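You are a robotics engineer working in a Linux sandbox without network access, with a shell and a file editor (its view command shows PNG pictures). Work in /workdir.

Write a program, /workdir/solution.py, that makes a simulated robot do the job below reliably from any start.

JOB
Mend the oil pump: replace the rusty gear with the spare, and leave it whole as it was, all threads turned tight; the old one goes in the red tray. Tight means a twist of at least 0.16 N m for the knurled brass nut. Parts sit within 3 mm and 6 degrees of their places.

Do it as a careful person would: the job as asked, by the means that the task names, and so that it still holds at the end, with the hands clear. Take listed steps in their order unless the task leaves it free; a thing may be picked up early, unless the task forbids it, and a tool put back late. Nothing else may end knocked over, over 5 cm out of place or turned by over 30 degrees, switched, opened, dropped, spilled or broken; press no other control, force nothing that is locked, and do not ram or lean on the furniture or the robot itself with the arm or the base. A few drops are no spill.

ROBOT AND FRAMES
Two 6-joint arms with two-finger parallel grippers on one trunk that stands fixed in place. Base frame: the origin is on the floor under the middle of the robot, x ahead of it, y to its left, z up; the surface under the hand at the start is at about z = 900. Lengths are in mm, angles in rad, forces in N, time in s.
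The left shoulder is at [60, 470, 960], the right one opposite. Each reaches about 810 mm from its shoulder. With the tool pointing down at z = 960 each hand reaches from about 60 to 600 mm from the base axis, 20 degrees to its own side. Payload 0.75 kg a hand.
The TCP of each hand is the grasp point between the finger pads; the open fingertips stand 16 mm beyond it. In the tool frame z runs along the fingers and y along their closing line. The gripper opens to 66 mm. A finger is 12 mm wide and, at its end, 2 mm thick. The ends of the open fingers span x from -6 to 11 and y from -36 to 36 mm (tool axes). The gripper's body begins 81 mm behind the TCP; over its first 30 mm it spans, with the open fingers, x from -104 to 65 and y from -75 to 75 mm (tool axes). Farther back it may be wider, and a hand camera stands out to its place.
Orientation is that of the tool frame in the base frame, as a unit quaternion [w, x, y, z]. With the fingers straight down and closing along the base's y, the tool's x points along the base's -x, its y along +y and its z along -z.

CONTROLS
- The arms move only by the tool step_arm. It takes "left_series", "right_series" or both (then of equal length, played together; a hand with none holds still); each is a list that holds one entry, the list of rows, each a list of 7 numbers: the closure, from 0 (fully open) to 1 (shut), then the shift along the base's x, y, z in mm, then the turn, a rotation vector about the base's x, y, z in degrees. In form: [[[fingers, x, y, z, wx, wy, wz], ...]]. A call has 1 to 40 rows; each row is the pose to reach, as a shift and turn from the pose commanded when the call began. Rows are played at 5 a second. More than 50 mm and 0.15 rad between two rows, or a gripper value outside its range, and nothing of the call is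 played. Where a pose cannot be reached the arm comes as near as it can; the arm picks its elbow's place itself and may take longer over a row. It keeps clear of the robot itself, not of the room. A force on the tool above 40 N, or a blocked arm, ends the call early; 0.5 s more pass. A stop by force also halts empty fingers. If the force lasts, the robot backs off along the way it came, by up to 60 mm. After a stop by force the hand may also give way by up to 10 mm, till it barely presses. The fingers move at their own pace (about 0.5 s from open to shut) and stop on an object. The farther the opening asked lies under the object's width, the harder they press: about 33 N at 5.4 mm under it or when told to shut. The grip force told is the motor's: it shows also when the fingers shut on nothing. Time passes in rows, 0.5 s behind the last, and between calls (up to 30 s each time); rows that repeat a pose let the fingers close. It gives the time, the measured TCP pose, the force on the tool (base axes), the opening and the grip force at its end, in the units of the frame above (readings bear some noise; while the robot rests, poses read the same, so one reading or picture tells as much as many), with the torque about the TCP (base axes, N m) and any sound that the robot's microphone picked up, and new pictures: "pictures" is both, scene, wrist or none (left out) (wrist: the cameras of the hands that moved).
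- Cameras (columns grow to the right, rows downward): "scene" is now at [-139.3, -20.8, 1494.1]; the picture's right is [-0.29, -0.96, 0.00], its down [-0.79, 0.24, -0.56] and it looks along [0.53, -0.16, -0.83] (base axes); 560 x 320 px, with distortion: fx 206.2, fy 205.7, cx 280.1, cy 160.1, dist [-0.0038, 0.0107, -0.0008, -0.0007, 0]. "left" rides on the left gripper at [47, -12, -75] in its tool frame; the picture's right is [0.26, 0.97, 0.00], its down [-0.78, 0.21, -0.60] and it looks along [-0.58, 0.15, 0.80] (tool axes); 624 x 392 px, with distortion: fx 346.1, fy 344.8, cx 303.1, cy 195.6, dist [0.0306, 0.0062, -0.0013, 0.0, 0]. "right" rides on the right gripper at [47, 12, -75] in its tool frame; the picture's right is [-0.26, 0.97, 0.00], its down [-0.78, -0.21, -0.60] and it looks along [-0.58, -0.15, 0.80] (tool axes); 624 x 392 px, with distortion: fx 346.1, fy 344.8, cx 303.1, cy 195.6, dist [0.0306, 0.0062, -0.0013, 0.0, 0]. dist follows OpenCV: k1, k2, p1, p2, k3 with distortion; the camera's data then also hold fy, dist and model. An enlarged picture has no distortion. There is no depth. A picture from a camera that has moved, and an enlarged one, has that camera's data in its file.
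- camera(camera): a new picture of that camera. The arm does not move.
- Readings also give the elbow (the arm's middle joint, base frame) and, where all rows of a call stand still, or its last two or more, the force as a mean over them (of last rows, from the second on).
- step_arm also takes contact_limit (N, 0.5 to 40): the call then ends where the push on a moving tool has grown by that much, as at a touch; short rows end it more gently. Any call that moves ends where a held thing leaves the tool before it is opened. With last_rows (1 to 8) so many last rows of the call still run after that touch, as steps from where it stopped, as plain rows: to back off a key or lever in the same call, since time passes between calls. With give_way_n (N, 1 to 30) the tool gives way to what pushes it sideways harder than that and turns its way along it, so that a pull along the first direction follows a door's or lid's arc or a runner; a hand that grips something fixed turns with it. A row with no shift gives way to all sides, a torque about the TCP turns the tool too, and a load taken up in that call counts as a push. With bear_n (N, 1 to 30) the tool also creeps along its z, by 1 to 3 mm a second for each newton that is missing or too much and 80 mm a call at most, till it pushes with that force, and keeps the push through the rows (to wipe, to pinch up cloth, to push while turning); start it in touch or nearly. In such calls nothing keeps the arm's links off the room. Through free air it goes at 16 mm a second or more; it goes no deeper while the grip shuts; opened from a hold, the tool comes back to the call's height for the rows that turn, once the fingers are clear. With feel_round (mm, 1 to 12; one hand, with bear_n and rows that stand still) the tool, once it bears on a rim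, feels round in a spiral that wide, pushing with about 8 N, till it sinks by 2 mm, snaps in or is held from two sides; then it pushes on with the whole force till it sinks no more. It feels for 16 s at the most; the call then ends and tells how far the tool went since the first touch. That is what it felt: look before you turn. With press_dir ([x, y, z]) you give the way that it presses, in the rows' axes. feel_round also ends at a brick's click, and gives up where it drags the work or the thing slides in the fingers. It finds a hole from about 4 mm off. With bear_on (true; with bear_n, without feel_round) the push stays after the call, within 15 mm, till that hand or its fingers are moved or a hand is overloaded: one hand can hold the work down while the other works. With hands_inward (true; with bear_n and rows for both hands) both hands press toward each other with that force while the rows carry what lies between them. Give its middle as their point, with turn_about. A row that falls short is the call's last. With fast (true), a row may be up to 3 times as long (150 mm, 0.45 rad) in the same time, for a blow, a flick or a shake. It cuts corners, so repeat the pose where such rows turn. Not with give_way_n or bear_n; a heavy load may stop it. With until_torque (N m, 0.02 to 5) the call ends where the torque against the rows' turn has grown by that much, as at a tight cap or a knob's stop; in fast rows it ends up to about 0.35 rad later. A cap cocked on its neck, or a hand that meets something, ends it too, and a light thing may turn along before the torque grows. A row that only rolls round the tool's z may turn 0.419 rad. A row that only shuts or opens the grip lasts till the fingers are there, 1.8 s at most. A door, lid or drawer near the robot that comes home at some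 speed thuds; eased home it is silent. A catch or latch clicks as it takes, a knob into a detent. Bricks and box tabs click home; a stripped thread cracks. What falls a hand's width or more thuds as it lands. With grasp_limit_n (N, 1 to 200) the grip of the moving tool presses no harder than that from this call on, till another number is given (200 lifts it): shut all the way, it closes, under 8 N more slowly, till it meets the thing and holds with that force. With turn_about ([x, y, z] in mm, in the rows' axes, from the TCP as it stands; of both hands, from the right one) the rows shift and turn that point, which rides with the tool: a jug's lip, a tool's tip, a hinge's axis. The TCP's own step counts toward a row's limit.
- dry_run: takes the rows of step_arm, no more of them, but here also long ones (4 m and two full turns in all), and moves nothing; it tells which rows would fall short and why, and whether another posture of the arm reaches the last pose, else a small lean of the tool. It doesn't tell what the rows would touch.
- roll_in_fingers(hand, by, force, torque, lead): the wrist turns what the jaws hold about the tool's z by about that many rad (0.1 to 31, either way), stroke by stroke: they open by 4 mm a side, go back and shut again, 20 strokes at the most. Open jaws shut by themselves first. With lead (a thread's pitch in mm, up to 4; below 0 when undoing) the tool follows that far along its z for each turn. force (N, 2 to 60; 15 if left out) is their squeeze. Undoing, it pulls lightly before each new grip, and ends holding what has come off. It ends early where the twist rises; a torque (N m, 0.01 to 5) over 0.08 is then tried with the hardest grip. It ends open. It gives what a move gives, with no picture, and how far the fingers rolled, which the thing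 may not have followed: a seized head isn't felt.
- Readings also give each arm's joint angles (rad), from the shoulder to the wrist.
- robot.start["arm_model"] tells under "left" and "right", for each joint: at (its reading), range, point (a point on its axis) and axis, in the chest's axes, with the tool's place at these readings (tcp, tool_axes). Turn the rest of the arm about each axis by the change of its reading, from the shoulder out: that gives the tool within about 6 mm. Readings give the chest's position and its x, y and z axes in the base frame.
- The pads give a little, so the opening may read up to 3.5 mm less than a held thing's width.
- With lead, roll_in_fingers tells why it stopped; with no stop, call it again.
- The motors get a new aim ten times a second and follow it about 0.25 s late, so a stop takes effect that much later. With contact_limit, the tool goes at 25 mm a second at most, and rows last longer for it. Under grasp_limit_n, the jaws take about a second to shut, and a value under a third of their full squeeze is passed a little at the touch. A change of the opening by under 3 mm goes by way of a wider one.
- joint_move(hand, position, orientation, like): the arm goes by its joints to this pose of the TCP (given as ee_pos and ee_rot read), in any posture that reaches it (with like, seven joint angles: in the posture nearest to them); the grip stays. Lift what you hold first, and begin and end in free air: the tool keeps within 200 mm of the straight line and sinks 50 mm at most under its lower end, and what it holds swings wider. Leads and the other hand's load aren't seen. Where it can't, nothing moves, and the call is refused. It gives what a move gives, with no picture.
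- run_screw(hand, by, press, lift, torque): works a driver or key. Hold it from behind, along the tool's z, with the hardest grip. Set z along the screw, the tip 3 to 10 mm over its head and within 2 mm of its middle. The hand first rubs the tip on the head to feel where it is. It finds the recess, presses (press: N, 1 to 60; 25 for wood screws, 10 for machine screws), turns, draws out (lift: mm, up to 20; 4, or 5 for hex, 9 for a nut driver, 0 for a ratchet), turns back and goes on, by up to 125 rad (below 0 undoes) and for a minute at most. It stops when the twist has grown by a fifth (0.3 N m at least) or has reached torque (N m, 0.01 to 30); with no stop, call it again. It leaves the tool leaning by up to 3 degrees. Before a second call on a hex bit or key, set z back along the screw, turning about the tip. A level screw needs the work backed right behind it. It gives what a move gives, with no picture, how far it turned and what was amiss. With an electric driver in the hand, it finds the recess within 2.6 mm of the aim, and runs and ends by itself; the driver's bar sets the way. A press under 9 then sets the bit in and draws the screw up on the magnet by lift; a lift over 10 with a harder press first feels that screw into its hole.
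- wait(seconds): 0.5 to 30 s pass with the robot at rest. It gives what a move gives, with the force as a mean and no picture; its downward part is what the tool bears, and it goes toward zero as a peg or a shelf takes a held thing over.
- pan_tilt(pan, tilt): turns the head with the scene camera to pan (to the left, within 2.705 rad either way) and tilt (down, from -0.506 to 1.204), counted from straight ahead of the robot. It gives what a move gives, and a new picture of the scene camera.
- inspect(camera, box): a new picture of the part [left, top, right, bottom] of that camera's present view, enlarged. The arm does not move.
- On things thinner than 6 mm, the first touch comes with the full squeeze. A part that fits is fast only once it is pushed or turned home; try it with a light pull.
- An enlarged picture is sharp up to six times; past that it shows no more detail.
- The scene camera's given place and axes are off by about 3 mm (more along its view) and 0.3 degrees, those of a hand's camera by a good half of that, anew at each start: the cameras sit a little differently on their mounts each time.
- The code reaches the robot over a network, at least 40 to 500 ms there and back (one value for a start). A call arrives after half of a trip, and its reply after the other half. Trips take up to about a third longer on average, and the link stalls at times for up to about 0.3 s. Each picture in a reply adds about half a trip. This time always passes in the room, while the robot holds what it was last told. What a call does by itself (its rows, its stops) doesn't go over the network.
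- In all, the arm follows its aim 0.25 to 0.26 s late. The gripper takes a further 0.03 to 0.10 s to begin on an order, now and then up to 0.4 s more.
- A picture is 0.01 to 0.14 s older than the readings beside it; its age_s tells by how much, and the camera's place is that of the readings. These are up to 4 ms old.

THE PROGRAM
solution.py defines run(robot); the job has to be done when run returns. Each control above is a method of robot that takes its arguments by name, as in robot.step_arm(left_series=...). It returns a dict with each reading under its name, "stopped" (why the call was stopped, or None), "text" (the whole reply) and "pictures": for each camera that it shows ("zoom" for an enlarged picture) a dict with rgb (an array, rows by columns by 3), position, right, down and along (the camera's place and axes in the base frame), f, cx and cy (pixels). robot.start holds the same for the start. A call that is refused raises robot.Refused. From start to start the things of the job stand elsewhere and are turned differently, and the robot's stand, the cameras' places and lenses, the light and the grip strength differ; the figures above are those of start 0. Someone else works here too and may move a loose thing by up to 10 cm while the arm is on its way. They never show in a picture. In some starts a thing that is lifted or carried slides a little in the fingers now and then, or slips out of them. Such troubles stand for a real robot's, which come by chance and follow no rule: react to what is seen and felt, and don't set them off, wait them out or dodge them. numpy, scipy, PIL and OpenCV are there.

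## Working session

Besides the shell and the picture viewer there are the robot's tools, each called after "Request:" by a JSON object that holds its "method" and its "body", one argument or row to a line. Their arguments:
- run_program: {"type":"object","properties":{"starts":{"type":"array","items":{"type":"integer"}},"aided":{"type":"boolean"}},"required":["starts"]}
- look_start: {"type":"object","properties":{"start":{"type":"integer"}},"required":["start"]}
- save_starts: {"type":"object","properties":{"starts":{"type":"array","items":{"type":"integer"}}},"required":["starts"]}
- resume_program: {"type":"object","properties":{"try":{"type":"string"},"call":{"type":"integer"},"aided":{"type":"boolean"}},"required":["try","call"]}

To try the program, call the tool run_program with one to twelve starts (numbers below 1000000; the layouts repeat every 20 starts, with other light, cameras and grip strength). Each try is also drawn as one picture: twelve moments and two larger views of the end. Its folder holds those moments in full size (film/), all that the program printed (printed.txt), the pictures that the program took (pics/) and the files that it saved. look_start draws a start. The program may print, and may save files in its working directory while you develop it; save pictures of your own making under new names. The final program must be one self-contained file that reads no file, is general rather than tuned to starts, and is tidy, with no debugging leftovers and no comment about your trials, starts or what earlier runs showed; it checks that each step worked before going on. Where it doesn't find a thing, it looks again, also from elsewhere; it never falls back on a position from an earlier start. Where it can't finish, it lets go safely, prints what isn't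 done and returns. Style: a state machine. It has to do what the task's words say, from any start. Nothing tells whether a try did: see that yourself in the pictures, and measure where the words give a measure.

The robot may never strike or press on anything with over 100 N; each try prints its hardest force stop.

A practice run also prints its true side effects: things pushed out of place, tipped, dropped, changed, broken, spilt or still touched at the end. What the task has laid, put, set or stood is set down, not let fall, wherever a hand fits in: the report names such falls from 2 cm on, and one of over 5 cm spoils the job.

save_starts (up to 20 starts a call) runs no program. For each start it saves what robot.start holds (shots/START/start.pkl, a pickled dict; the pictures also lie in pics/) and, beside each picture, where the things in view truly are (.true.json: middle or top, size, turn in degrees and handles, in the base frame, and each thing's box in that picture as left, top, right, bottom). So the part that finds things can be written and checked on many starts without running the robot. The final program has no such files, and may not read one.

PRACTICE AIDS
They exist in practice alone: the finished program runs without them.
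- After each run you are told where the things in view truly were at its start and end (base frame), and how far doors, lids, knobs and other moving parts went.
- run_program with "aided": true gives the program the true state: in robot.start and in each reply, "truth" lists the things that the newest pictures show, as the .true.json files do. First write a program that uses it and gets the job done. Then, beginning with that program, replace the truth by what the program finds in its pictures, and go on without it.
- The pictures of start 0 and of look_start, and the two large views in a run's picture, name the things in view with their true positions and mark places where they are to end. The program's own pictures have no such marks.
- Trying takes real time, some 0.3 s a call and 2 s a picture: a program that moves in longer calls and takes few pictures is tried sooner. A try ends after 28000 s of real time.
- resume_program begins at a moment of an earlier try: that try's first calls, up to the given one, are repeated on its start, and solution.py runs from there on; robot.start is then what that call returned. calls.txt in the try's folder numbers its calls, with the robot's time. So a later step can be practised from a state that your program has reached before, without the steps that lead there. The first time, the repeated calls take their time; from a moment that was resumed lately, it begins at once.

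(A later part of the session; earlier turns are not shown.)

```bash
cd /workdir && cat src/a_geom.py src/b_vision.py src/c_parts.py
```

```text
import copy
import itertools
import math
from collections import Counter, namedtuple
from enum import Enum, auto

import cv2
import numpy as np
from scipy.optimize import nnls
from scipy.spatial import ConvexHull
from scipy.spatial.transform import Rotation

X, Y, Z = np.eye(3)
DEG = math.pi / 180
BENCH = 900.0            # the bench top; the hand cameras tie each arm's readings to it


class Setback(Exception):
    """A step did not work out. The job goes on from what is found afterwards."""


# ---------------------------------------------------------------- poses

def unit(v):
    return np.asarray(v, float) / (np.linalg.norm(v) + 1e-12)


def turn(vector):
    return cv2.Rodrigues(np.asarray(vector, float))[0]


def turn_vector(R):
    return Rotation.from_matrix(R).as_rotvec()


def turn_onto(a, b):
    """The shortest rotation that takes direction a to direction b."""
    c = np.cross(a, b)
    return turn(unit(c) * math.atan2(np.linalg.norm(c), np.dot(a, b)))


def angle_between(a, b):
    return math.atan2(np.linalg.norm(np.cross(a, b)), np.dot(a, b))


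def wrap(a, period=2 * math.pi):
    return (a + period / 2) % period - period / 2


def heading(v):
    return np.arctan2(v[..., 1], v[..., 0])


def level(a):
    return np.array([math.cos(a), math.sin(a), 0.0])


def pose(p=(0, 0, 0), R=None):
    T = np.eye(4)
    T[:3, 3] = p
    if R is not None:
        T[:3, :3] = R
    return T


def inv(T):
    return pose(-T[:3, :3].T @ T[:3, 3], T[:3, :3].T)


def apply(T, points):
    return np.asarray(points, float) @ T[:3, :3].T + T[:3, 3]


def shifted(T, d):
    return pose(T[:3, 3] + d, T[:3, :3])


def moved(T, d):
    """T shifted by d[:3] and turned about its own origin by d[3:], both in the outer axes."""
    return pose(T[:3, 3] + d[:3], turn(d[3:]) @ T[:3, :3])


def difference(A, B):
    """The step d for which moved(B, d) is A."""
    return np.r_[A[:3, 3] - B[:3, 3], turn_vector(A[:3, :3] @ B[:3, :3].T)]


def carry(offset):
    """Takes a small step of a pose to the step of a point that rides with it at that offset."""
    C = np.eye(6)
    C[:3, 3:] = np.cross(np.eye(3), offset).T
    return C


def variances(mm, degrees):
    """The covariance of a pose that is known to about so many mm and degrees (one value, or one an axis)."""
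    return np.diag(np.r_[np.ones(3) * mm, np.radians(np.ones(3) * degrees)] ** 2)


def turned_about(T, point, R):
    return pose(point + R @ (T[:3, 3] - point), R @ T[:3, :3])


def spun(T, angle):
    """T turned about its own z."""
    return T @ pose(R=turn(Z * angle))


def upright(T, z):
    return pose([*T[:2, 3], z], turn_onto(T[:3, 2], Z) @ T[:3, :3])


def tilt_of(T):
    return angle_between(T[:3, 2], Z)


def flat(v):
    return float(np.linalg.norm(np.asarray(v)[:2]))


def attitude(bearing, lean=0.0):
    """Fingers down with the hand's camera looking toward the bearing; a lean tips the fingers that way too."""
    return turn(Z * bearing) @ turn(-Y * lean) @ np.diag([-1.0, 1, -1])


def slant_of(T):
    """The turn that takes fingers that point straight down to those of the tool at T."""
    return turn_onto(-Z, T[:3, 2])


def backed(T, mm):
    return T @ pose(-Z * mm)


# ---------------------------------------------------------------- pictures and edge fitting

BRIGHT, WARM, ORANGE = range(3)      # the channels in which edges are sought


class View:
    """One picture with its camera: T is the camera's pose, hidden marks pixels to ignore."""

    def __init__(self, picture):
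        self.rgb = np.asarray(picture["rgb"])
        self.height, self.width = self.rgb.shape[:2]
        axes = np.array([picture["right"], picture["down"], picture["along"]], float).T
        self.T = pose(picture["position"], Rotation.from_matrix(axes).as_matrix())
        self.f = np.array([picture["f"], picture.get("fy", picture["f"])], float)
        self.c = np.array([picture["cx"], picture["cy"]], float)
        self.dist = np.array(picture.get("dist", np.zeros(5)), float)
        self.hidden = np.zeros((self.height, self.width), bool)
        r, g, b = self.rgb.astype(np.float32).transpose(2, 0, 1)
        grey = (r + g + b) / 3
        self.channels = np.dstack([24 * np.sqrt(grey + 8), 20 * (r - b) / np.sqrt(grey + 30),
                                   40 * np.minimum(r - g, 1.5 * (g - b)) / np.sqrt(grey + 30)])
        self._slopes = {}

    def pixels(self, points):
        """Pixels of points that are given in the camera's own frame."""
        points = np.asarray(points, float)
        xy = np.clip(points[..., :2] / np.maximum(points[..., 2:], 1.0), -3, 3)
        k1, k2, p1, p2 = self.dist[:4]
        x, y = xy[..., 0], xy[..., 1]
        r2 = np.minimum(x * x + y * y, 2.5)
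        radial = 1 + r2 * (k1 + k2 * r2)
        bent = np.stack([x * radial + 2 * p1 * x * y + p2 * (r2 + 2 * x * x),
                         y * radial + 2 * p2 * x * y + p1 * (r2 + 2 * y * y)], -1)
        return bent * self.f + self.c

    def project(self, points):
        return self.pixels(apply(inv(self.T), points))

    def ray(self, pixel):
        K = np.array([[self.f[0], 0, self.c[0]], [0, self.f[1], self.c[1]], [0, 0, 1]])
        xy = cv2.undistortPoints(np.array([[pixel]], float), K, self.dist).ravel()
        return self.T[:3, :3] @ unit([xy[0], xy[1], 1])

    def at_height(self, pixel, z):
        d = self.ray(pixel)
        return self.T[:3, 3] + d * (z - self.T[2, 3]) / min(d[2], -1e-3)

    def shows(self, uv, margin=2):
        u, v = np.rint(uv[..., 0]).astype(int), np.rint(uv[..., 1]).astype(int)
        inside = (u >= margin) & (u < self.width - margin) & (v >= margin) & (v < self.height - margin)
        return inside & ~self.hidden[np.clip(v, 0, self.height - 1), np.clip(u, 0, self.width - 1)]

    def slope(self, uv, normal, channel, blur):
        """How steeply each sample's channel falls along its normal, at the pixels uv (samples x places x 2)."""
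        if blur not in self._slopes:
            soft = cv2.GaussianBlur(self.channels, (0, 0), blur)
            self._slopes[blur] = [cv2.Sobel(soft, cv2.CV_32F, *order, ksize=3) * (math.hypot(blur, 1) / 3.2) for order in ((1, 0), (0, 1))]
        uv, samples = uv.astype(np.float32), np.arange(len(uv))
        across, down = (cv2.remap(g, uv[..., 0], uv[..., 1], cv2.INTER_LINEAR)[samples, :, channel.astype(int)] for g in self._slopes[blur])
        return -(across * normal[:, :1] + down * normal[:, 1:])


class Solid:
    """A convex piece of a part. cue = (channel, sign, weight) tells how its outline shows:
    sign 1 where the piece is higher in that channel than its background, -1 lower, 0 either."""

    def __init__(self, points, cue=None):
        points = np.asarray(points, float)
        hull = ConvexHull(points)
        self.cue, self.corners = cue, points[hull.vertices]
        self.middle = self.corners.mean(0)
        self.radius = np.linalg.norm(self.corners - self.middle, axis=1).max()
        self.planes, face = np.unique(hull.equations.round(5), axis=0, return_inverse=True)
        face = face.ravel()
        edges = np.array([(face[i], face[j], *np.delete(hull.simplices[i], k)) for i, around in enumerate(hull.neighbors)
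                          for k, j in enumerate(around) if i < j and face[i] != face[j]])
        self.faces, self.ends = edges[:, :2], points[edges[:, 2:]]

    def at(self, T):
        other = copy.copy(self)
        other.corners, other.middle, other.ends = (apply(T, p) for p in (self.corners, self.middle, self.ends))
        normals = self.planes[:, :3] @ T[:3, :3].T
        other.planes = np.c_[normals, self.planes[:, 3] - normals @ T[:3, 3]]
        return other

    def gap(self, other):
        """The distance to another solid; beyond 20 mm it may be told too small."""
        coarse = math.dist(self.middle, other.middle) - self.radius - other.radius
        if coarse > 20:
            return coarse
        mine = np.arange(len(self.corners) + len(other.corners)) < len(self.corners)
        corners = np.r_[self.corners - self.middle, self.middle - other.corners]
        return nnls(np.c_[corners, 1e4 * mine, 1e4 * ~mine].T, [0, 0, 0, 1e4, 1e4], maxiter=500)[1]

    def outline(self, eye):
        front = self.planes[:, :3] @ eye + self.planes[:, 3] > 0
        return self.ends[front[self.faces[:, 0]] != front[self.faces[:, 1]]]

    def entry(self, eye, rays, margin=0.0):
        """The part of each ray's length at which it enters the solid; infinite where it does not."""
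        start = self.planes[:, :3] @ eye + self.planes[:, 3] + margin
        rate = rays @ self.planes[:, :3].T
        rate[np.abs(rate) < 1e-9] = 1e-9
        cross = -start / rate
        enter = np.where(rate < 0, cross, 0).max(1, initial=0)
        return np.where(enter < np.where(rate >= 0, cross, 1).min(1, initial=1), enter, np.inf)

    def hides(self, eye, points):
        rays = points - eye
        reach = np.clip(rays @ (self.middle - eye) / (rays ** 2).sum(1), 0, 1)
        hidden = np.linalg.norm(eye + rays * reach[:, None] - self.middle, axis=1) < self.radius
        if hidden.any():
            hidden[hidden] = self.entry(eye, rays[hidden], 0.25) < 1
        return hidden


class Line:
    """A crease on a face of a part, seen from the side that `facing` points to; the cue is that of its inside."""

    def __init__(self, points, cue, facing=Z, closed=True, inside=None):
        points = np.asarray(points, float)
        self.ends = np.stack([points, np.roll(points, -1, 0)], 1)[:None if closed else -1]
        self.middle = points.mean(0) if inside is None else np.asarray(inside, float)
        self.cue, self.facing = cue, np.asarray(facing, float)

    def at(self, T):
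        other = copy.copy(self)
        other.ends, other.middle, other.facing = apply(T, self.ends), apply(T, self.middle), T[:3, :3] @ self.facing
        return other

    def outline(self, eye):
        return self.ends if (eye - self.middle) @ self.facing > 0 else self.ends[:0]


def placed(shape, T):
    return [piece.at(T) for piece in shape]


def headroom(solids):
    return min(solid.corners[:, 2].min() for solid in solids) - BENCH


class Edges:
    """Points on the edges of a part that a view should show, in the part's own frame.
    Others are solids, in the outer frame, that may stand in the way."""

    def __init__(self, view, part, T, others=(), spacing=4.0):
        local = inv(view.T) @ T
        eye = inv(local)[:3, 3]
        rows = [np.zeros((0, 12))]
        for piece in part:
            ends = piece.outline(eye) if piece.cue else ()
            if not len(ends):
                continue
            length = np.linalg.norm(np.diff(view.pixels(apply(local, ends)), axis=1)[:, 0], axis=1)
            length = np.minimum(length, 900) + 1e-6
            total = np.cumsum(length)
            marks = np.arange(spacing / 2, total[-1], spacing)
            k = np.searchsorted(total, marks)
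            along = ends[k, 1] - ends[k, 0]
            at = ends[k, 1] - along * ((total[k] - marks) / length[k])[:, None]
            along /= np.linalg.norm(along, axis=1, keepdims=True)
            rows.append(np.c_[at, along, np.tile(np.r_[piece.middle, piece.cue], (len(k), 1))])
        rows = np.vstack(rows)
        seen = apply(local, rows[:, :3])
        rows = rows[(seen[:, 2] > 15) & view.shows(view.pixels(seen), -12)]
        for solid in part:
            if isinstance(solid, Solid):
                rows = rows[~solid.hides(eye, rows[:, :3])]
        for solid in others:
            rows = rows[~solid.hides(view.T[:3, 3], apply(T, rows[:, :3]))]
        self.points, self.along, self.inside = rows[:, :3], rows[:, 3:6], rows[:, 6:9]
        self.channel, self.sign, self.weight = rows[:, 9:].T
        self.view = view

    def image(self, T):
        """Pixels of the samples and their outward normals, for the part at T."""
        local = inv(self.view.T) @ T
        uv, ahead, inside = (self.view.pixels(apply(local, p))
                             for p in (self.points, self.points + 0.3 * self.along, self.inside))
        normal = (ahead - uv)[:, ::-1] * [1, -1]
        normal /= np.linalg.norm(normal, axis=1, keepdims=True) + 1e-9
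        return uv, normal * np.where(((uv - inside) * normal).sum(1) < 0, -1, 1)[:, None]

    def exposure(self, T):
        return self.weight @ self.view.shows(self.image(T)[0])

    def contrast(self, uv, normal, blur):
        s = self.view.slope(uv, normal, self.channel, blur)
        return np.where(self.sign[:, None] == 0, np.abs(s), s * self.sign[:, None]) * self.view.shows(uv)

    def seek(self, T, reach):
        """For each sample: its normal, the pixel of the nearest strong edge along it, a weight, and its most weight."""
        uv, normal = self.image(T)
        step = max(0.5, reach / 10)
        offsets = np.arange(-reach - step, reach + 1.5 * step, step)
        s = self.contrast(uv[:, None] + normal[:, None] * offsets[:, None], normal, 0.7 if reach < 5 else 1.4)
        before, here, after = s[:, :-2], s[:, 1:-1], s[:, 2:]
        peak = (here >= before) & (here > after) & (here > 2) & (before != 0) & (after != 0)
        merit = np.where(peak, np.abs(here) / (np.abs(here) + 40) * np.exp(-(offsets[1:-1] / reach) ** 2), 0)
        i, k = np.arange(len(uv)), merit.argmax(1)
        a, b, c = before[i, k], here[i, k], after[i, k]
        offset = offsets[k + 1] + step * np.clip(0.5 * (a - c) / np.minimum(a - 2 * b + c, -1e-6), -0.5, 0.5)
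        weight = np.where(peak[i, k], b * b / (b * b + 150), 0) * self.weight
        return normal, uv + normal * offset[:, None], weight, self.view.shows(uv) * self.weight

    def jacobian(self, T, normal):
        """Pixels along each normal for a shift and turn of the part (outer axes, about its origin)."""
        arm = self.points @ T[:3, :3].T
        seen = apply(inv(self.view.T), arm + T[:3, 3])
        depth = np.maximum(seen[:, 2:], 1.0)
        g = normal * self.view.f / depth
        g = np.c_[g, -(g * seen[:, :2] / depth).sum(1)] @ self.view.T[:3, :3].T
        return np.c_[g, np.cross(arm, g)]


class Fit:
    """A fitted pose: support is the weight of the edge samples that agree with it, share its part of those in view,
    and information the inverse covariance that these samples give it."""

    def __init__(self, T, support=0.0, share=0.0, information=None):
        self.T, self.support, self.share, self.information = T, support, share, information
        self.merit = support * math.sqrt(share)

    def holds(self, support, share):
        return self.support >= support and self.share >= share


def best_of(fits, default=None):
    return max(fits, key=lambda fit: fit.merit, default=Fit(default))


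def spread(mm, degrees, about=(0, 0, 0)):
    """The inverse of variances, for a pose whose turns go about a point that lies so far from its origin."""
    return carry(about).T @ np.linalg.inv(variances(mm, degrees)) @ carry(about)


def refine(view, part, T, prior, others=(), reaches=(7, 4, 2.5)):
    """Pulls the pose T of a part onto the edges of a view; prior is the inverse covariance of T."""
< truncated lines 374-405 >
....median(e.points, 0)) - view.T[:3, 3]
        for k in tops[np.argsort(-score.flat[tops])[:2]]:
            shift = view.T[:3, :2] @ (shifts[k] / view.f * (sight @ view.T[:3, 2]))
            if on_level:
                shift -= (sight + shift) * shift[2] / min((sight + shift)[2], -20)
            peaks.append((score.flat[k], shifted(T, shift)))
    return [T for _, T in sorted(peaks, key=lambda peak: -peak[0])[:keep]]


def locate(view, part, guesses, pixels, prior, others=(), keep=4, on_level=False):
    """The best fit of a part that lies within so many pixels of one of the guessed poses (on_level: and at its height)."""
    fits = [refine(view, part, T, prior, others) for T in candidates(view, part, guesses, pixels, others, keep, on_level)]
    return refine(view, part, best_of(fits, guesses[0]).T, prior, others, (3, 2))


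class Map:
    """A view laid out on a level plane in front of the robot. Its tints are redness, yellowness and
    brightness, each counted from that of the bare bench."""

    CELL = 2.5

    def __init__(self, view, z):
        x, y = np.meshgrid(np.arange(120, 800, self.CELL), np.arange(-800, 700, self.CELL), indexing="ij")
        self.points = np.dstack([x, y, np.full(x.shape, z)])
        self.eye = view.T[:3, 3]
        seen = apply(inv(view.T), self.points)
        uv = view.pixels(seen).astype(np.float32)
        self.shown = view.shows(uv) & (seen[..., 2] > 20)
        rgb = cv2.remap(cv2.GaussianBlur(view.rgb, (0, 0), 0.7), uv[..., 0], uv[..., 1], cv2.INTER_LINEAR).astype(np.float32)
        total = rgb.sum(2) + 30
        self.tints = np.dstack([(rgb[..., 0] - rgb[..., 1]) / total, (rgb[..., 1] - rgb[..., 2]) / total, np.log(total) / 5])
        ahead = self.shown & (np.abs(x - 450) < 170) & (np.abs(y) < 500)
        if ahead.any():
            self.tints -= np.median(self.tints[ahead], 0)

    def blurred(self, values, mm):
        return cv2.GaussianBlur((values * self.shown).astype(np.float32), (0, 0), mm / self.CELL)

    def blobs(self, tint, radius, known, near=None):
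        """Places of patches with that tint and about that size, the likeliest first.
        What the known solids account for counts less."""
        off = np.minimum(self.tints - tint, [1, 1, 0.03])
        like = np.exp(-(off ** 2).sum(2) / (2 * 0.06 ** 2))
        score = self.blurred(like, radius / 2) - self.blurred(like, radius * 1.3)
        window = np.ones((2 * int(radius / self.CELL) + 1,) * 2, np.uint8)
        peaks = (score >= cv2.dilate(score, window)) & (score > 0.04)
        points, score = self.points[peaks], score[peaks]
        score[np.any([solid.hides(self.eye, points) for solid in known] or [score < 0], 0)] *= 0.4
        if near is not None:
            score = score * (0.2 + np.exp(-((points - near)[:, :2] ** 2).sum(1) / 150.0 ** 2))
        return points[np.argsort(-score)]

    def roughness(self):
        """How much outline there is round each cell: little on the bare bench."""
        slope = np.linalg.norm(np.gradient(self.tints, axis=(0, 1)), axis=0).max(2)
        return self.blurred(np.clip(slope - 0.008, 0, 0.02) / 0.02, 12)

    def brink(self, point):
        """The bench's front edge before a point on it, where the lit top ends: (a point of the edge, the way inward)."""
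        out, side = np.meshgrid(np.arange(60, 300, self.CELL), np.arange(-250, 400, 5.0), indexing="ij")
        brinks = []
        for inward in map(level, np.arange(-20, 21, 2) * DEG):
            at = point - out[..., None] * inward + side[..., None] * np.cross(Z, inward)
            cell = ((at - self.points[0, 0]) / self.CELL).astype(np.float32)
            light = cv2.remap(self.tints[..., 2], cell[..., 1], cell[..., 0], cv2.INTER_LINEAR, borderMode=cv2.BORDER_REPLICATE)
            profile = np.median(light, 1)
            k = (profile < np.median(profile[:10]) - 0.035).argmax()
            brinks.append(((np.diff(profile[max(k - 3, 0):k + 4]) ** 2).sum(), point - out[k, 0] * inward, inward))
        return max(brinks, key=lambda brink: brink[0])[1:]


# ---------------------------------------------------------------- the parts, each in its own frame (mm)

STUDS = [(-52, -36), (52, 36), (52, -36), (-52, 36)]     # crosswise
DRIVER, IDLER = (-18, 0), (18, 0)
GEAR_SEAT = 17.0         # heights over the bench: a gear's foot in its bore,
FACE = 46.0              # the body's joint face,
COVER_TOP = 53.0         # the nuts' seat,
STUD_TOP = 64.0
SHAFT_TOP = 88.0
TEETH_FOOT = 10.5        # over a gear's foot
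TOOTH = 30 * DEG
PITCH = 1.25
THREAD = 8.0             # a nut's rise from its seat to where it runs off the thread


def circle(r, z, at=(0, 0), n=24):
    a = np.arange(n) * 2 * math.pi / n
    return np.c_[at[0] + r * np.cos(a), at[1] + r * np.sin(a), np.full(n, float(z))]


def rounded(half_x, half_y, r, z, n=5):
    corners = []
    for k, (sx, sy) in enumerate(((1, 1), (-1, 1), (-1, -1), (1, -1))):
        a = (k + np.linspace(0, 1, n + 1)) * math.pi / 2
        corners.append(np.c_[sx * (half_x - r) + r * np.cos(a), sy * (half_y - r) + r * np.sin(a), np.full(n + 1, float(z))])
    return np.vstack(corners)


def cylinder(r, z0, z1, cue=None, at=(0, 0)):
    return Solid(np.r_[circle(r, z0, at), circle(r, z1, at)], cue)


def slab(half_x, half_y, r, z0, z1, cue=None):
    return Solid(np.r_[rounded(half_x, half_y, r, z0), rounded(half_x, half_y, r, z1)], cue)


def box(xs, ys, zs, cue=None):
    return Solid(list(itertools.product(xs, ys, zs)), cue)


def teeth(channel):
    profile = np.array([[13.7, -2.25], [14.7, -2.25], [18, -1.9], [20.5, -0.7], [20.5, 0.7], [18, 1.9], [14.7, 2.25], [13.7, 2.25]])
    low, high = (np.c_[profile, np.full(len(profile), z)] for z in (TEETH_FOOT, 28.4))
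    tooth = [Solid(np.r_[low[1:-1], high[1:-1]], (channel, 1, 0.5)), Line(high[1:-1], (channel, 1, 1), closed=False),
             Line(low[1:-1], (channel, 1, 1), -Z, closed=False)]
    return [piece for k in range(12) for piece in placed(tooth, spun(pose(), k * TOOTH))]


def gear_shape(channel):
    return teeth(channel) + [cylinder(14.9, TEETH_FOOT, 28.4), cylinder(6.9, 1, TEETH_FOOT, (channel, 1, 0.5)),
                             Solid(np.r_[circle(6.9, 28.4), circle(6.9, 46.2), circle(5.4, 48)], (BRIGHT, 0, 1)),
                             Line(circle(5.4, 48), (BRIGHT, 0, 0.5))]


def cover_shape():
    return [Solid(np.r_[rounded(65, 49, 13, 0.6), rounded(65, 49, 13, 6), rounded(64, 48, 12, 7)], (BRIGHT, 1, 1)),
            slab(31.9, 13.5, 13.4, 7, 18.9), Line(rounded(31.9, 13.45, 13.35, 18.9), (BRIGHT, 1, 0.5)),
            cylinder(11.2, 18.9, 21.5, None, IDLER), Line(circle(11.2, 21.5, IDLER), (BRIGHT, 1, 1)),
            Line(circle(7.85, 18.9, DRIVER), (BRIGHT, -1, 1)), *(Line(circle(4.9, 7, at), (BRIGHT, -1, 0.5)) for at in STUDS)]


def body_shape():
    shape = [slab(94.85, 69.85, 1, 0, 10.9), Line(rounded(94.85, 69.85, 1, 10.9), (BRIGHT, 0, 0.5)),
             slab(64.75, 48.65, 12.2, 10.9, 45, (WARM, -1, 1)), cylinder(6.8, FACE, SHAFT_TOP - 1, (BRIGHT, 0, 0.4), DRIVER)]
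    for s in (-1, 1):
        shape += [box((55 * s, 87.6 * s), (-13.4, 13.4), (10.9, 19.1), (WARM, -1, 1)),
                  cylinder(6.2, 19.1, 24.8, (WARM, 1, 0.4), (s * 77, 0)),
                  Solid(np.r_[circle(9.4, s * 51, (0, 28.7)), circle(9.4, s * 59.7, (0, 28.7))][:, [0, 2, 1]], (WARM, 1, 0.4))]
    return shape + [Solid(np.r_[circle(3.9, FACE, at), circle(3.9, STUD_TOP - 1.2, at), circle(2.9, STUD_TOP - 0.2, at)], (BRIGHT, 0, 1))
                    for at in STUDS]


def open_face():
    a = np.linspace(-1, 1, 30) * (math.pi - math.acos(18 / 21.6))
    return [Line(rounded(65, 49, 13, FACE), (BRIGHT, 0, 1)),
            *(Line(np.c_[s * (18 + 21.6 * np.cos(a)), 21.6 * np.sin(a), np.full(len(a), FACE)], (BRIGHT, -1, 1),
                   closed=False, inside=(s * 18, 0, FACE)) for s in (1, -1))]


# held: the thing's pose in the tool frame; the fingers come with that opening, and shut to between least and most
Grip = namedtuple("Grip", "held least most opening lean")


def grips(point, width, leans, azimuths=(0,), aside=2.0):
    """Ways to take a thing at a point on its axis, with the fingers leant against that axis by so many degrees."""
    return [Grip(pose((aside if lean == 0 else 2.5 if lean > 0 else 3.5, 0, 7.6 + min(2.4, 4.8 * abs(math.sin(lean * DEG)))))
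                 @ inv(pose(point, attitude(azimuth * DEG, lean * DEG))), width - 5, width + 2, width + 15, lean)
            for lean in leans for azimuth in azimuths]


def rough_grips(bulk, point):
    """Shallow grips that close on a thing obliquely or end to end, with little room to spare. They only serve
    to get it out of a corner."""
    corners, found = np.vstack([solid.corners for solid in bulk]) - point, []
    for oblique, lean in itertools.product(range(-90, 91, 30), range(-180, 180, 30)):
        R = turn(X * oblique * DEG) @ attitude(0, lean * DEG)
        low, high = (f(corners @ R[:, 1]) for f in (np.min, np.max))
        if abs(oblique) < 90 or lean == 90:
            found.append(Grip(pose((3, 0, 11)) @ inv(pose(point + R[:, 1] * (low + high) / 2, R)), 8, high - low + 3, high - low + 8, 0))
    return found


def tilt_in(grip):
    """The angle between a held thing's axis and the fingers."""
    return angle_between(grip.held[:3, 2], -Z)


class Kind:
    """What is known of one sort of thing: its edges (shape), the room it takes (bulk), its tint, the spins about
    its axis that look different and those that leave it the same (symmetry), the tilts at which it can rest,
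    its grips and rough grips, how far it must be drawn straight up to be clear of its seat, and the marks among
    its edges that tell it from things of the same outline."""

    def __init__(self, shape, bulk, tint, radius, spins, symmetry=(0,), tilts=(), grips=(), rough=(), draw=0, marks=slice(0)):
        self.shape, self.marks, self.bulk, self.tint, self.radius = shape, shape[marks], bulk, np.array(tint), radius
        self.spins, self.symmetry, self.tilts = (np.radians(list(a)) for a in (spins, symmetry, tilts))
        self.grips, self.rough, self.draw = grips, rough, draw
        self.corners = np.vstack([solid.corners for solid in bulk])
        self.middle = (self.corners.min(0) + self.corners.max(0)) / 2

    def resting(self, point, R=np.eye(3)):
        """The pose, turned by R, in which it rests on a level surface with its middle over that point."""
        return pose([*(point - R @ self.middle)[:2], point[2] - (self.corners @ R[2]).min()], R)

    def alike(self, T):
        return [spun(T, angle) for angle in self.symmetry]

    def is_marked(self, view, T, others):
        return not self.marks or refine(view, self.marks, T, spread(0.3, 0.3), others, (2,)).holds(6, 0.3)


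NUT_BULK = [cylinder(10.8, 6.8, 18.4, (WARM, 1, 1)), cylinder(7.3, 0, 6.8, (WARM, 1, 0.7))]
NUT_GRIPS = grips((0, 0, 12.6), 21.6, range(-114, 115, 6), aside=0) + grips((0, 0, 7), 21.6, range(120, 241, 6))
NUT = Kind(NUT_BULK + [Line(circle(4.13, 18.4), (BRIGHT, -1, 1)), Line(circle(4.13, 0), (BRIGHT, -1, 1), -Z)], NUT_BULK,
           (0.065, 0.15, 0.1), 12, [0], range(0, 360, 15), (90, 180), NUT_GRIPS, rough_grips(NUT_BULK, Z * 10.5), 15)
GEAR_BULK = [cylinder(20.5, TEETH_FOOT, 28.4), cylinder(6.9, 0, 48)]
GEAR_GRIPS = grips((0, 0, 41), 13.8, range(-72, 73, 8)) + grips((0, 0, 19.5), 41, range(70, 291, 10))
SPARE, RUSTY = (Kind(gear_shape(channel), GEAR_BULK, tint, 22, (0, 10, 20), range(0, 360, 30), (40, 90, 124, 180),
                     GEAR_GRIPS, rough_grips(GEAR_BULK, Z * 19.5), 33)
                for channel, tint in ((BRIGHT, (-0.015, 0, 0.13)), (ORANGE, (0.17, 0.11, 0.08))))
COVER = Kind(cover_shape(), [slab(65, 49, 13, 0, 7), slab(32, 13.5, 13, 7, 21.5)], (-0.02, -0.02, 0.19), 52,
             range(0, 360, 15), tilts=(10, 24), grips=grips((-4, 0, 18), 27, range(-30, 31, 6), (180, 0)), draw=47, marks=slice(2, 6))
BODY, OPEN_FACE = body_shape(), open_face()
DRIVER_TEETH = [piece for piece in teeth(BRIGHT) if isinstance(piece, Line)]
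PUMP = Kind(BODY + placed(COVER.shape, pose(Z * FACE)) + [p for at in STUDS for p in placed(NUT.shape, pose([*at, COVER_TOP]))],
            [slab(95, 70, 1, 0, 11), slab(65, 49, 12, 11, FACE - 1.5), box((-88, 88), (-14, 14), (11, 19)), box((-10, 10), (-60, 60), (19, 38)),
             *(cylinder(6.3, 19, 25, None, (x, 0)) for x in (-77, 77)),
             cylinder(7, FACE, SHAFT_TOP, None, DRIVER), *(cylinder(4, FACE, STUD_TOP, None, at) for at in STUDS)],
            COVER.tint, 60, range(0, 360, 12))
TRAY = Kind([Solid(np.r_[rounded(69.3, 54, 11, 0), rounded(70.6, 55.6, 11, 29.5)], (WARM, 1, 1)),
             Line(rounded(67.4, 52.4, 8, 29.5), (BRIGHT, 0, 0.3))],
            [box((-70, 70), (-55, 55), (0, 4)), *(box((s * 63, s * 71), (-56, 56), (0, 30)) for s in (1, -1)),
             *(box((-71, 71), (s * 48, s * 56), (0, 30)) for s in (1, -1))], (0.37, 0.01, 0.11), 60, range(0, 180, 12))
BLOCK = Kind([slab(50, 50, 4.5, 0, 18, (WARM, 1, 1)), Line(circle(7.2, 18), (BRIGHT, -1, 1))], [slab(50, 50, 4.5, 0, 18)],
             (0.04, 0.09, 0.18), 52, range(0, 90, 10))
LEAFLET = Kind([Line([[-211, -99, 0], [211, -99, 0], [211, 53, 263], [-211, 53, 263]], (BRIGHT, 1, 1), (0, -0.87, 0.5))],
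               [Solid([[x, y, z] for x in (-222, 222) for y, z in ((-110, 0), (48, 274), (108, 0))])],
               (-0.01, 0, 0.21), 170, range(-170, 0, 8))


# ---------------------------------------------------------------- the gripper, in the tool frame

def both_fingers(points, opening):
    """Points of a finger, with y counted outward from its pad, on either side."""
    return [(np.array(points, float) + Y * opening / 2) * [1, side, 1] for side in (1, -1)]


def finger_edges(opening):
    corners = [[17.9, 5.8, -35], [8.35, 0, 16], [-1.3, -0.2, 15.3], [-19.2, 4.7, -35], [8.3, 1.8, 16], [18.6, 24.1, -35]]
    return [Line(points, (BRIGHT, 0, weight), -Z, False, (far + ridge) / 2)
            for near, tip, heel, far, back, ridge in both_fingers(corners, opening)
            for points, weight in (([tip, heel, far], 1), ([back, ridge], 1), ([tip, near], 0.5))]


FINGER = [[8.5, 0, 16], [-1.5, 0, 16], [8.5, 2, 16], [-1.5, 2, 16], [20, 5, -45], [-23, 4, -45], [21, 29, -45], [-23, 29, -45]]
FINGER_ROOT = [[32, -1.5, -47], [35, 40, -47], [-30, -1.5, -47], [-30, 40, -47], [-30, -1.5, -70], [25, -1.5, -70], [-30, 40, -70]]
FINGER_BULK = [[Solid(points) for points in both_fingers(part, 0)] for part in (FINGER, FINGER_ROOT)]
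HAND_BULK = [Solid([[x, s * y, z] for x, y in ((65, 40), (35, 75), (-35, 75), (-104, 45)) for s in (1, -1) for z in (-81, -125)]),
             box((33, 62), (-27, 27), (-81, -62)), cylinder(55, -240, -125)]


def finger_bulk(T, opening):
    return [solid.at(T @ pose(Y * side * opening / 2)) for pair in FINGER_BULK for solid, side in zip(pair, (1, -1))]


def gripper_bulk(T, opening):
    return placed(HAND_BULK, T) + finger_bulk(T, opening)
```

```bash
cd /workdir && sed -n 236,280p src/b_vision.py; cat src/d_kin.py src/e_arm.py
```

```text
    """The inverse of variances, for a pose whose turns go about a point that lies so far from its origin."""
    return carry(about).T @ np.linalg.inv(variances(mm, degrees)) @ carry(about)


def refine(view, part, T, prior, others=(), reaches=(7, 4, 2.5)):
    """Pulls the pose T of a part onto the edges of a view; prior is the inverse covariance of T."""
    first = T
    for reach in reaches:
        edges = Edges(view, part, T, others)
        if not len(edges.points):
            return Fit(T)
        normal, target, weight, shown = edges.seek(T, reach)
        scale = max(0.5, reach / 4)
        for _ in range(4):
            miss = ((target - edges.image(T)[0]) * normal).sum(1)
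            J = edges.jacobian(T, normal)
            w = weight / (1 + (miss / scale) ** 2) / (2.5 * scale) ** 2
            information = J.T @ (J * w[:, None])
            T = moved(T, np.linalg.solve(information + prior, J.T @ (miss * w) - prior @ difference(T, first)))
    support = weight @ np.exp(-(miss / 1.3) ** 2)
    return Fit(T, support, support / max(shown.sum(), 1.0), information)


def candidates(view, part, guesses, pixels, others, keep, on_level):
    """Slides each guessed pose across the picture by up to so many pixels; returns the best matching poses."""
    step = 2.0 if pixels < 25 else 3.0
    line = np.arange(-math.ceil(pixels / step), math.ceil(pixels / step) + 1) * step
    shifts = np.stack(np.meshgrid(line, line), -1).reshape(-1, 2)
    peaks = []
    for T in guesses:
        e = Edges(view, part, T, others, spacing=6.0)
        if len(e.points) < 5:
            continue
        uv, normal = e.image(T)
        s = e.contrast(uv[:, None] + shifts, normal, 1.8)
        score = (e.weight @ (s / (np.abs(s) + 20))).reshape(len(line), -1).astype(np.float32)
        tops = np.flatnonzero(score >= cv2.dilate(score, np.ones((5, 5), np.uint8)))
        sight = apply(T, np.median(e.points, 0)) - view.T[:3, 3]
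        for k in tops[np.argsort(-score.flat[tops])[:2]]:
            shift = view.T[:3, :2] @ (shifts[k] / view.f * (sight @ view.T[:3, 2]))
            if on_level:
                shift -= (sight + shift) * shift[2] / min((sight + shift)[2], -20)
            peaks.append((score.flat[k], shifted(T, shift)))
    return [T for _, T in sorted(peaks, key=lambda peak: -peak[0])[:keep]]



# ---------------------------------------------------------------- the arms

JOINTS = [0, 1, 3, 4, 5, 6]      # the third reading is no joint
WRIST = 200.0                    # from the wrist's centre to the TCP
REACH = 593.0                    # the farthest that the wrist is taken from the shoulder
SLACK = 6.0                      # and how much farther, where a thing turns out to need it


def from_quaternion(q):
    return Rotation.from_quat([q[1], q[2], q[3], q[0]]).as_matrix()


def to_quaternion(R):
    x, y, z, w = Rotation.from_matrix(R).as_quat()
    return [float(w), float(x), float(y), float(z)]


class Chain:
    """Forward and inverse kinematics of one arm, from the model that the robot gives."""

    def __init__(self, start, hand):
        model, chest = start["arm_model"][hand], np.array(start["chest position"], float)
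        self.at = np.array(model["at"])[JOINTS]
        self.points = np.array(model["point"])[JOINTS] + chest
        self.axes = np.array([unit(axis) for axis in np.array(model["axis"])[JOINTS]])
        self.range = np.array(model["range"])[JOINTS]
        self.tool = pose(model["tcp"] + chest, Rotation.from_matrix(np.array(model["tool_axes"]).T).as_matrix())
        self.shoulder = self.points[1]

    def forward(self, q):
        """The tool's pose, its Jacobian, and a point on each joint's axis."""
        T, axes, points = np.eye(4), np.zeros((6, 3)), np.zeros((6, 3))
        for i in range(6):
            axes[i], points[i] = T[:3, :3] @ self.axes[i], T[:3, :3] @ self.points[i] + T[:3, 3]
            R = turn(self.axes[i] * (q[i] - self.at[i]))
            T = T @ pose(self.points[i] - R @ self.points[i], R)
        T = T @ self.tool
        return T, np.vstack([np.cross(axes, T[:3, 3] - points).T, axes.T]), points

    def inverse(self, T, q):
        q = np.array(q, float)
        for _ in range(40):
            here, J, _ = self.forward(q)
            step = np.linalg.lstsq(J, difference(T, here), rcond=None)[0]
            q += step * min(1, 0.3 / (np.abs(step).max() + 1e-12))
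            q[2] = max(q[2], 0.03)
            if np.abs(step).max() < 1e-5:
                break
        return q


WANDER = np.diag(np.r_[np.radians([0.06, 0.07, 0.1, 0.12, 0.12, 0.15]), 0.2, 0.2, 0] ** 2)    # of an arm's errors, from move to move
SHAKE = np.array([1.5, 1.2, -1.25, 2, 1.7, 1.7])      # of each joint, in units of its friction


class Arm:
    """One soft arm. All poses are true poses in the world. The motors' readings are off by errors, an offset of each
    joint and a shift of the whole arm, which a Kalman filter learns from what the hand's camera shows.
    Commands carry extra for the joints' sag and friction."""

    def __init__(self, robot, side):
        self.robot, self.side = robot, side
        self.chain = Chain(robot.start, side)
        self.bias = np.zeros(6)         # learnt extra for each joint
        self.opening = 66.0
        self.forget()
        self.note(robot.start)
        self.resync()
        view = View(robot.start["pictures"][side])
        self.mount, self.calibration = inv(self.read) @ view.T, Fit(pose())
        self.calibrate(view)

    def calibrate(self, view):
        """Finds the camera's true place on the hand from where its picture shows the fingers."""
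        view.T = self.mount
        fit = locate(view, finger_edges(self.width), [pose(Z * z) for z in (-4, -2, 0, 2, 4)], 22, spread(3, 0.1), keep=5)
        if fit.holds(120, 0.5) and fit.merit > self.calibration.merit:
            self.mount, self.calibration = inv(fit.T) @ self.mount, fit

    def note(self, reply):
        s = self.side
        self.read = pose(reply[s + "_ee_pos"], from_quaternion(reply[s + "_ee_rot"]))
        self.q = self.chain.inverse(self.read, np.array(reply[s + "_joint angles"])[JOINTS])
        self.width, self.squeeze = reply[s + "_gripper_width"], reply[s + "_gripper_force"]
        self.force, self.torque = np.array(reply[s + "_wrist_force"]), np.array(reply[s + "_torque"])

    def resync(self):
        """Takes the measured pose for the commanded one, where that is not known: at the start and after a stop."""
        self.command, self.goal, self.slide = self.read, self.q, np.zeros(6)
        self.in_step = False

    def get_in_step(self):
        """In free air: gives the arm one absolute command, from which all further rows count."""
        if not self.in_step:
            command = self.command_for(self.goal, np.zeros(6))
            self.note(self.robot.joint_move(hand=self.side, position=command[:3, 3].tolist(), orientation=to_quaternion(command[:3, :3]),
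                                            like=np.insert(self.goal, 2, 0).tolist()))
            self.command, self.in_step = command, True

    def forget(self):
        """Starts the filter from what is known without a look: the errors turn the tool more than they shift it."""
        self.errors, self.doubt = np.zeros(9), np.diag([(1.5 * DEG) ** 2] * 6 + [0] * 3)
        q = self.joints_for(pose(self.chain.shoulder + 450 * X, attitude(0)))
        self.weigh_in(self.sensitivity(q)[:3], np.zeros(3), 4.0 ** 2 * np.eye(3))
        self.doubt[6:, 6:] = np.diag([3.0, 3.0, 1.0]) ** 2

    def sensitivity(self, q):
        return np.c_[self.chain.forward(q + self.errors[:6])[1], np.eye(6, 3)]

    def weigh_in(self, H, miss, noise, gate=math.inf):
        """One step of the filter. A miss that is far larger than expected widens the doubt first; past the gate
        it is not believed. Tells whether it is."""
        surprise = miss @ np.linalg.solve(H @ self.doubt @ H.T + noise, miss)
        self.surprise = surprise  #dev
        if surprise > gate:
            return False
        self.doubt = self.doubt + WANDER * np.clip(surprise / 8 - 2, 0, 50)
        gain = self.doubt @ H.T @ np.linalg.inv(H @ self.doubt @ H.T + noise)
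        self.errors, self.doubt = self.errors + gain @ miss, self.doubt - gain @ H @ self.doubt
        return True

    def learn(self, view, fit, T, leeway, gate=math.inf):
        """The view shows at fit.T a thing that should be at T, to within the covariance leeway. Corrects the errors
        and the view's pose, and tells whether that is believed."""
        H = carry(fit.T[:3, 3] - self.pose[:3, 3]) @ self.sensitivity(self.q)
        believed = self.weigh_in(H, difference(T, fit.T), 4 * np.linalg.inv(fit.information + spread(50, 30)) + leeway, gate)
        view.T = self.pose @ self.mount
        return believed

    def pose_at(self, q):
        return shifted(self.chain.forward(q + self.errors[:6])[0], self.errors[6:])

    def joints_for(self, T, near=None):
        mirror = np.sign(self.chain.axes[0, 2])
        near = [mirror * self.radial(T), 0.3, 0.9, 0, 1.8, -mirror * self.roll(T)] if near is None else near + self.errors[:6]
        return self.chain.inverse(shifted(T, -self.errors[6:]), near) - self.errors[:6]

    @property
    def pose(self):
        return self.pose_at(self.q)

    @property
    def target(self):
        return self.pose_at(self.goal)

    def radial(self, T):
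        return heading(T[..., :3, 3] - self.chain.shoulder)

    def roll(self, T):
        """The bearing of the tool at T, less its slant and counted from the direction in which the arm reaches out."""
        x, z = T[..., :3, 0], T[..., :3, 2]
        return wrap(heading(-x * (1 - z[..., 2:]) - z * x[..., 2:]) - self.radial(T))

    def stretch(self, T):
        """The distance from the shoulder to the wrist with the tool at T."""
        return np.linalg.norm(T[..., :3, 3] - WRIST * T[..., :3, 2] - self.chain.shoulder - self.errors[6:], axis=-1)

    def reaches(self, T, slack=0.0):
        if not 220 < self.stretch(T) <= REACH + slack:
            return False
        q = self.joints_for(T)
        return q[4] > 0.35 and np.all(q > self.chain.range[:, 0] + 0.06) and np.all(q < self.chain.range[:, 1] - 0.06)

    def leant_into_reach(self, T):
        axis = np.cross(level(self.radial(T)), Z)
        for lean in np.arange(0, 50) * DEG:
            leant = turned_about(T, T[:3, 3], turn(axis * lean))
            if self.stretch(leant) <= REACH + SLACK:
                break
        return leant

    def command_for(self, q, slide):
        """The command that holds the joints at q against their sag, and pulls them on against
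        their friction in the directions that slide gives."""
        out = np.linalg.norm((self.chain.forward(q)[2] - self.chain.shoulder)[:, :2], axis=1)
        sag = np.array([0, 0.039 * out[4], 0.028 * (out[4] - out[2]), 0, 0, 0]) * 1e-3
        friction = np.array([2.5, 0.026 * out[4], 8.5, 3, 4, 3.5]) * 1e-3
        return self.chain.forward(q - sag + friction * slide + self.bias)[0]

    def commands(self, poses):
        """The commands that lead the tool through the poses."""
        out = []
        for T in poses:
            q = self.joints_for(T, self.goal)
            self.slide = np.clip(self.slide + (q - self.goal) / 0.002, -0.8, 0.8)
            self.goal = q
            out.append(self.command_for(q, self.slide))
        return out

    def play(self, commands, **options):
        """Plays the commands in turn, with steps between those that lie too far apart for one row."""
        most, path = (0.44 if options.get("fast") else 0.145), []
        for T in commands:
            path += self.line(T, 48, path[-1] if path else self.command, most)
        for first in range(0, len(path), 40):
            steps = [difference(T, self.command) for T in path[first:first + 40]]
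            rows = [[1 - self.opening / 66, *map(float, d[:3]), *map(float, np.degrees(d[3:]))] for d in steps]
            reply = self.robot.step_arm(**{self.side + "_series": [rows]}, **options)
            self.note(reply)
            self.command = path[first + len(rows) - 1]
            if reply["stopped"]:
                self.resync()
                raise Setback(f"the {self.side} arm stopped: {reply['stopped']}")

    def line(self, T, step, start=None, most_turn=0.12):
        start = self.target if start is None else start
        d = difference(T, start)
        rows = int(max(np.linalg.norm(d[:3]) / step, np.linalg.norm(d[3:]) / most_turn)) + 1
        return [moved(start, d * (k + 1) / rows) for k in range(rows)]

    def move(self, T, step=15.0):
        self.play(self.commands(self.line(T, step)))

    def error(self, T, point=(0, 0, 0)):
        """How far a point that rides with the tool is from where it would be with the tool at T."""
        return apply(T, point) - apply(self.pose, point)

    def settle(self, T, across=1.0, along=2.0, point=(0, 0, 0)):
        """Brings the tool to T, to within so many mm across and along the vertical if it can. It comes down the last bit
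        in a dying shake of all joints, after which friction holds none of them back, and then creeps to its height."""
        for _ in range(4):
            commands = self.commands(self.line(shifted(T, Z * 5), 12.0))
            for k, size in enumerate([*np.linspace(1.8, 0.5, 8), 0]):
                self.goal = self.joints_for(shifted(T, Z * max(0, 5 - 1.25 * k)), self.goal)
                commands.append(self.command_for(self.goal, SHAKE * size * (-1) ** k))
            self.slide = np.zeros(6)
            self.play(commands)
            miss = self.error(T, point)
            log("      settle", miss, np.degrees(difference(T, self.pose)[3:]), "bias", self.bias * 1e3)  #dev
            if flat(miss) < across and abs(miss[2]) < along + 1.5 * (self.stretch(T) > 540):
                break
            self.bias = np.clip(self.bias + 0.6 * (self.goal - self.q), -0.02, 0.02)
        for _ in range(5):
            if abs(miss[2]) < along:
                break
            self.play(self.commands([shifted(self.target, Z * np.clip(miss[2] / 2, -3, 3))]))
            miss = self.error(T, point)
            log("      creep", miss)  #dev

    def probe(self, mm, firmly=7.0):
        """Goes up or down by so many mm in small steps. Tells whether something resists before that: a stiff
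        posture shows this in the force, a soft one in staying behind for longer than friction alone can hold it."""
        stalls = 0
        for T in self.line(shifted(self.target, Z * mm), 2.5):
            before = self.pose[2, 3]
            self.play(self.commands([T]))
            gone, lag, push = np.sign(mm) * np.array([self.pose[2, 3] - before, self.error(T)[2], -self.force[2]])
            log(f"      probe {self.pose[2, 3]:.1f} gone {gone:.1f} lag {lag:.1f} push {push:.1f}", self.error(T)[:2])  #dev
            stalls = stalls + 1 if gone < 1.2 else 0
            if push > 1.6 * firmly or (stalls > 2 and lag + push / 3 > firmly):
                return True
        return False

    def relax(self):
        """Stops pressing on what the tool has met."""
        self.goal, self.slide = self.q, np.zeros(6)
        self.play([self.command_for(self.goal, self.slide)])

    def fingers(self, opening, squeeze=200):
        self.opening = float(np.clip(opening, 0, 66))
        self.play([self.command], grasp_limit_n=squeeze)

    def look(self):
        view = View(self.robot.camera(camera=self.side)["pictures"][self.side])
        if not self.calibration.support:
            self.calibrate(view)
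        view.T = self.pose @ self.mount
        mask = np.zeros(view.hidden.shape, np.uint8)
        for solid in finger_bulk(self.pose, self.width):
            cv2.fillConvexPoly(mask, cv2.convexHull(view.project(solid.corners).astype(np.int32)), 1)
        view.hidden = cv2.dilate(mask, np.ones((7, 7), np.uint8)) > 0
        return view
```

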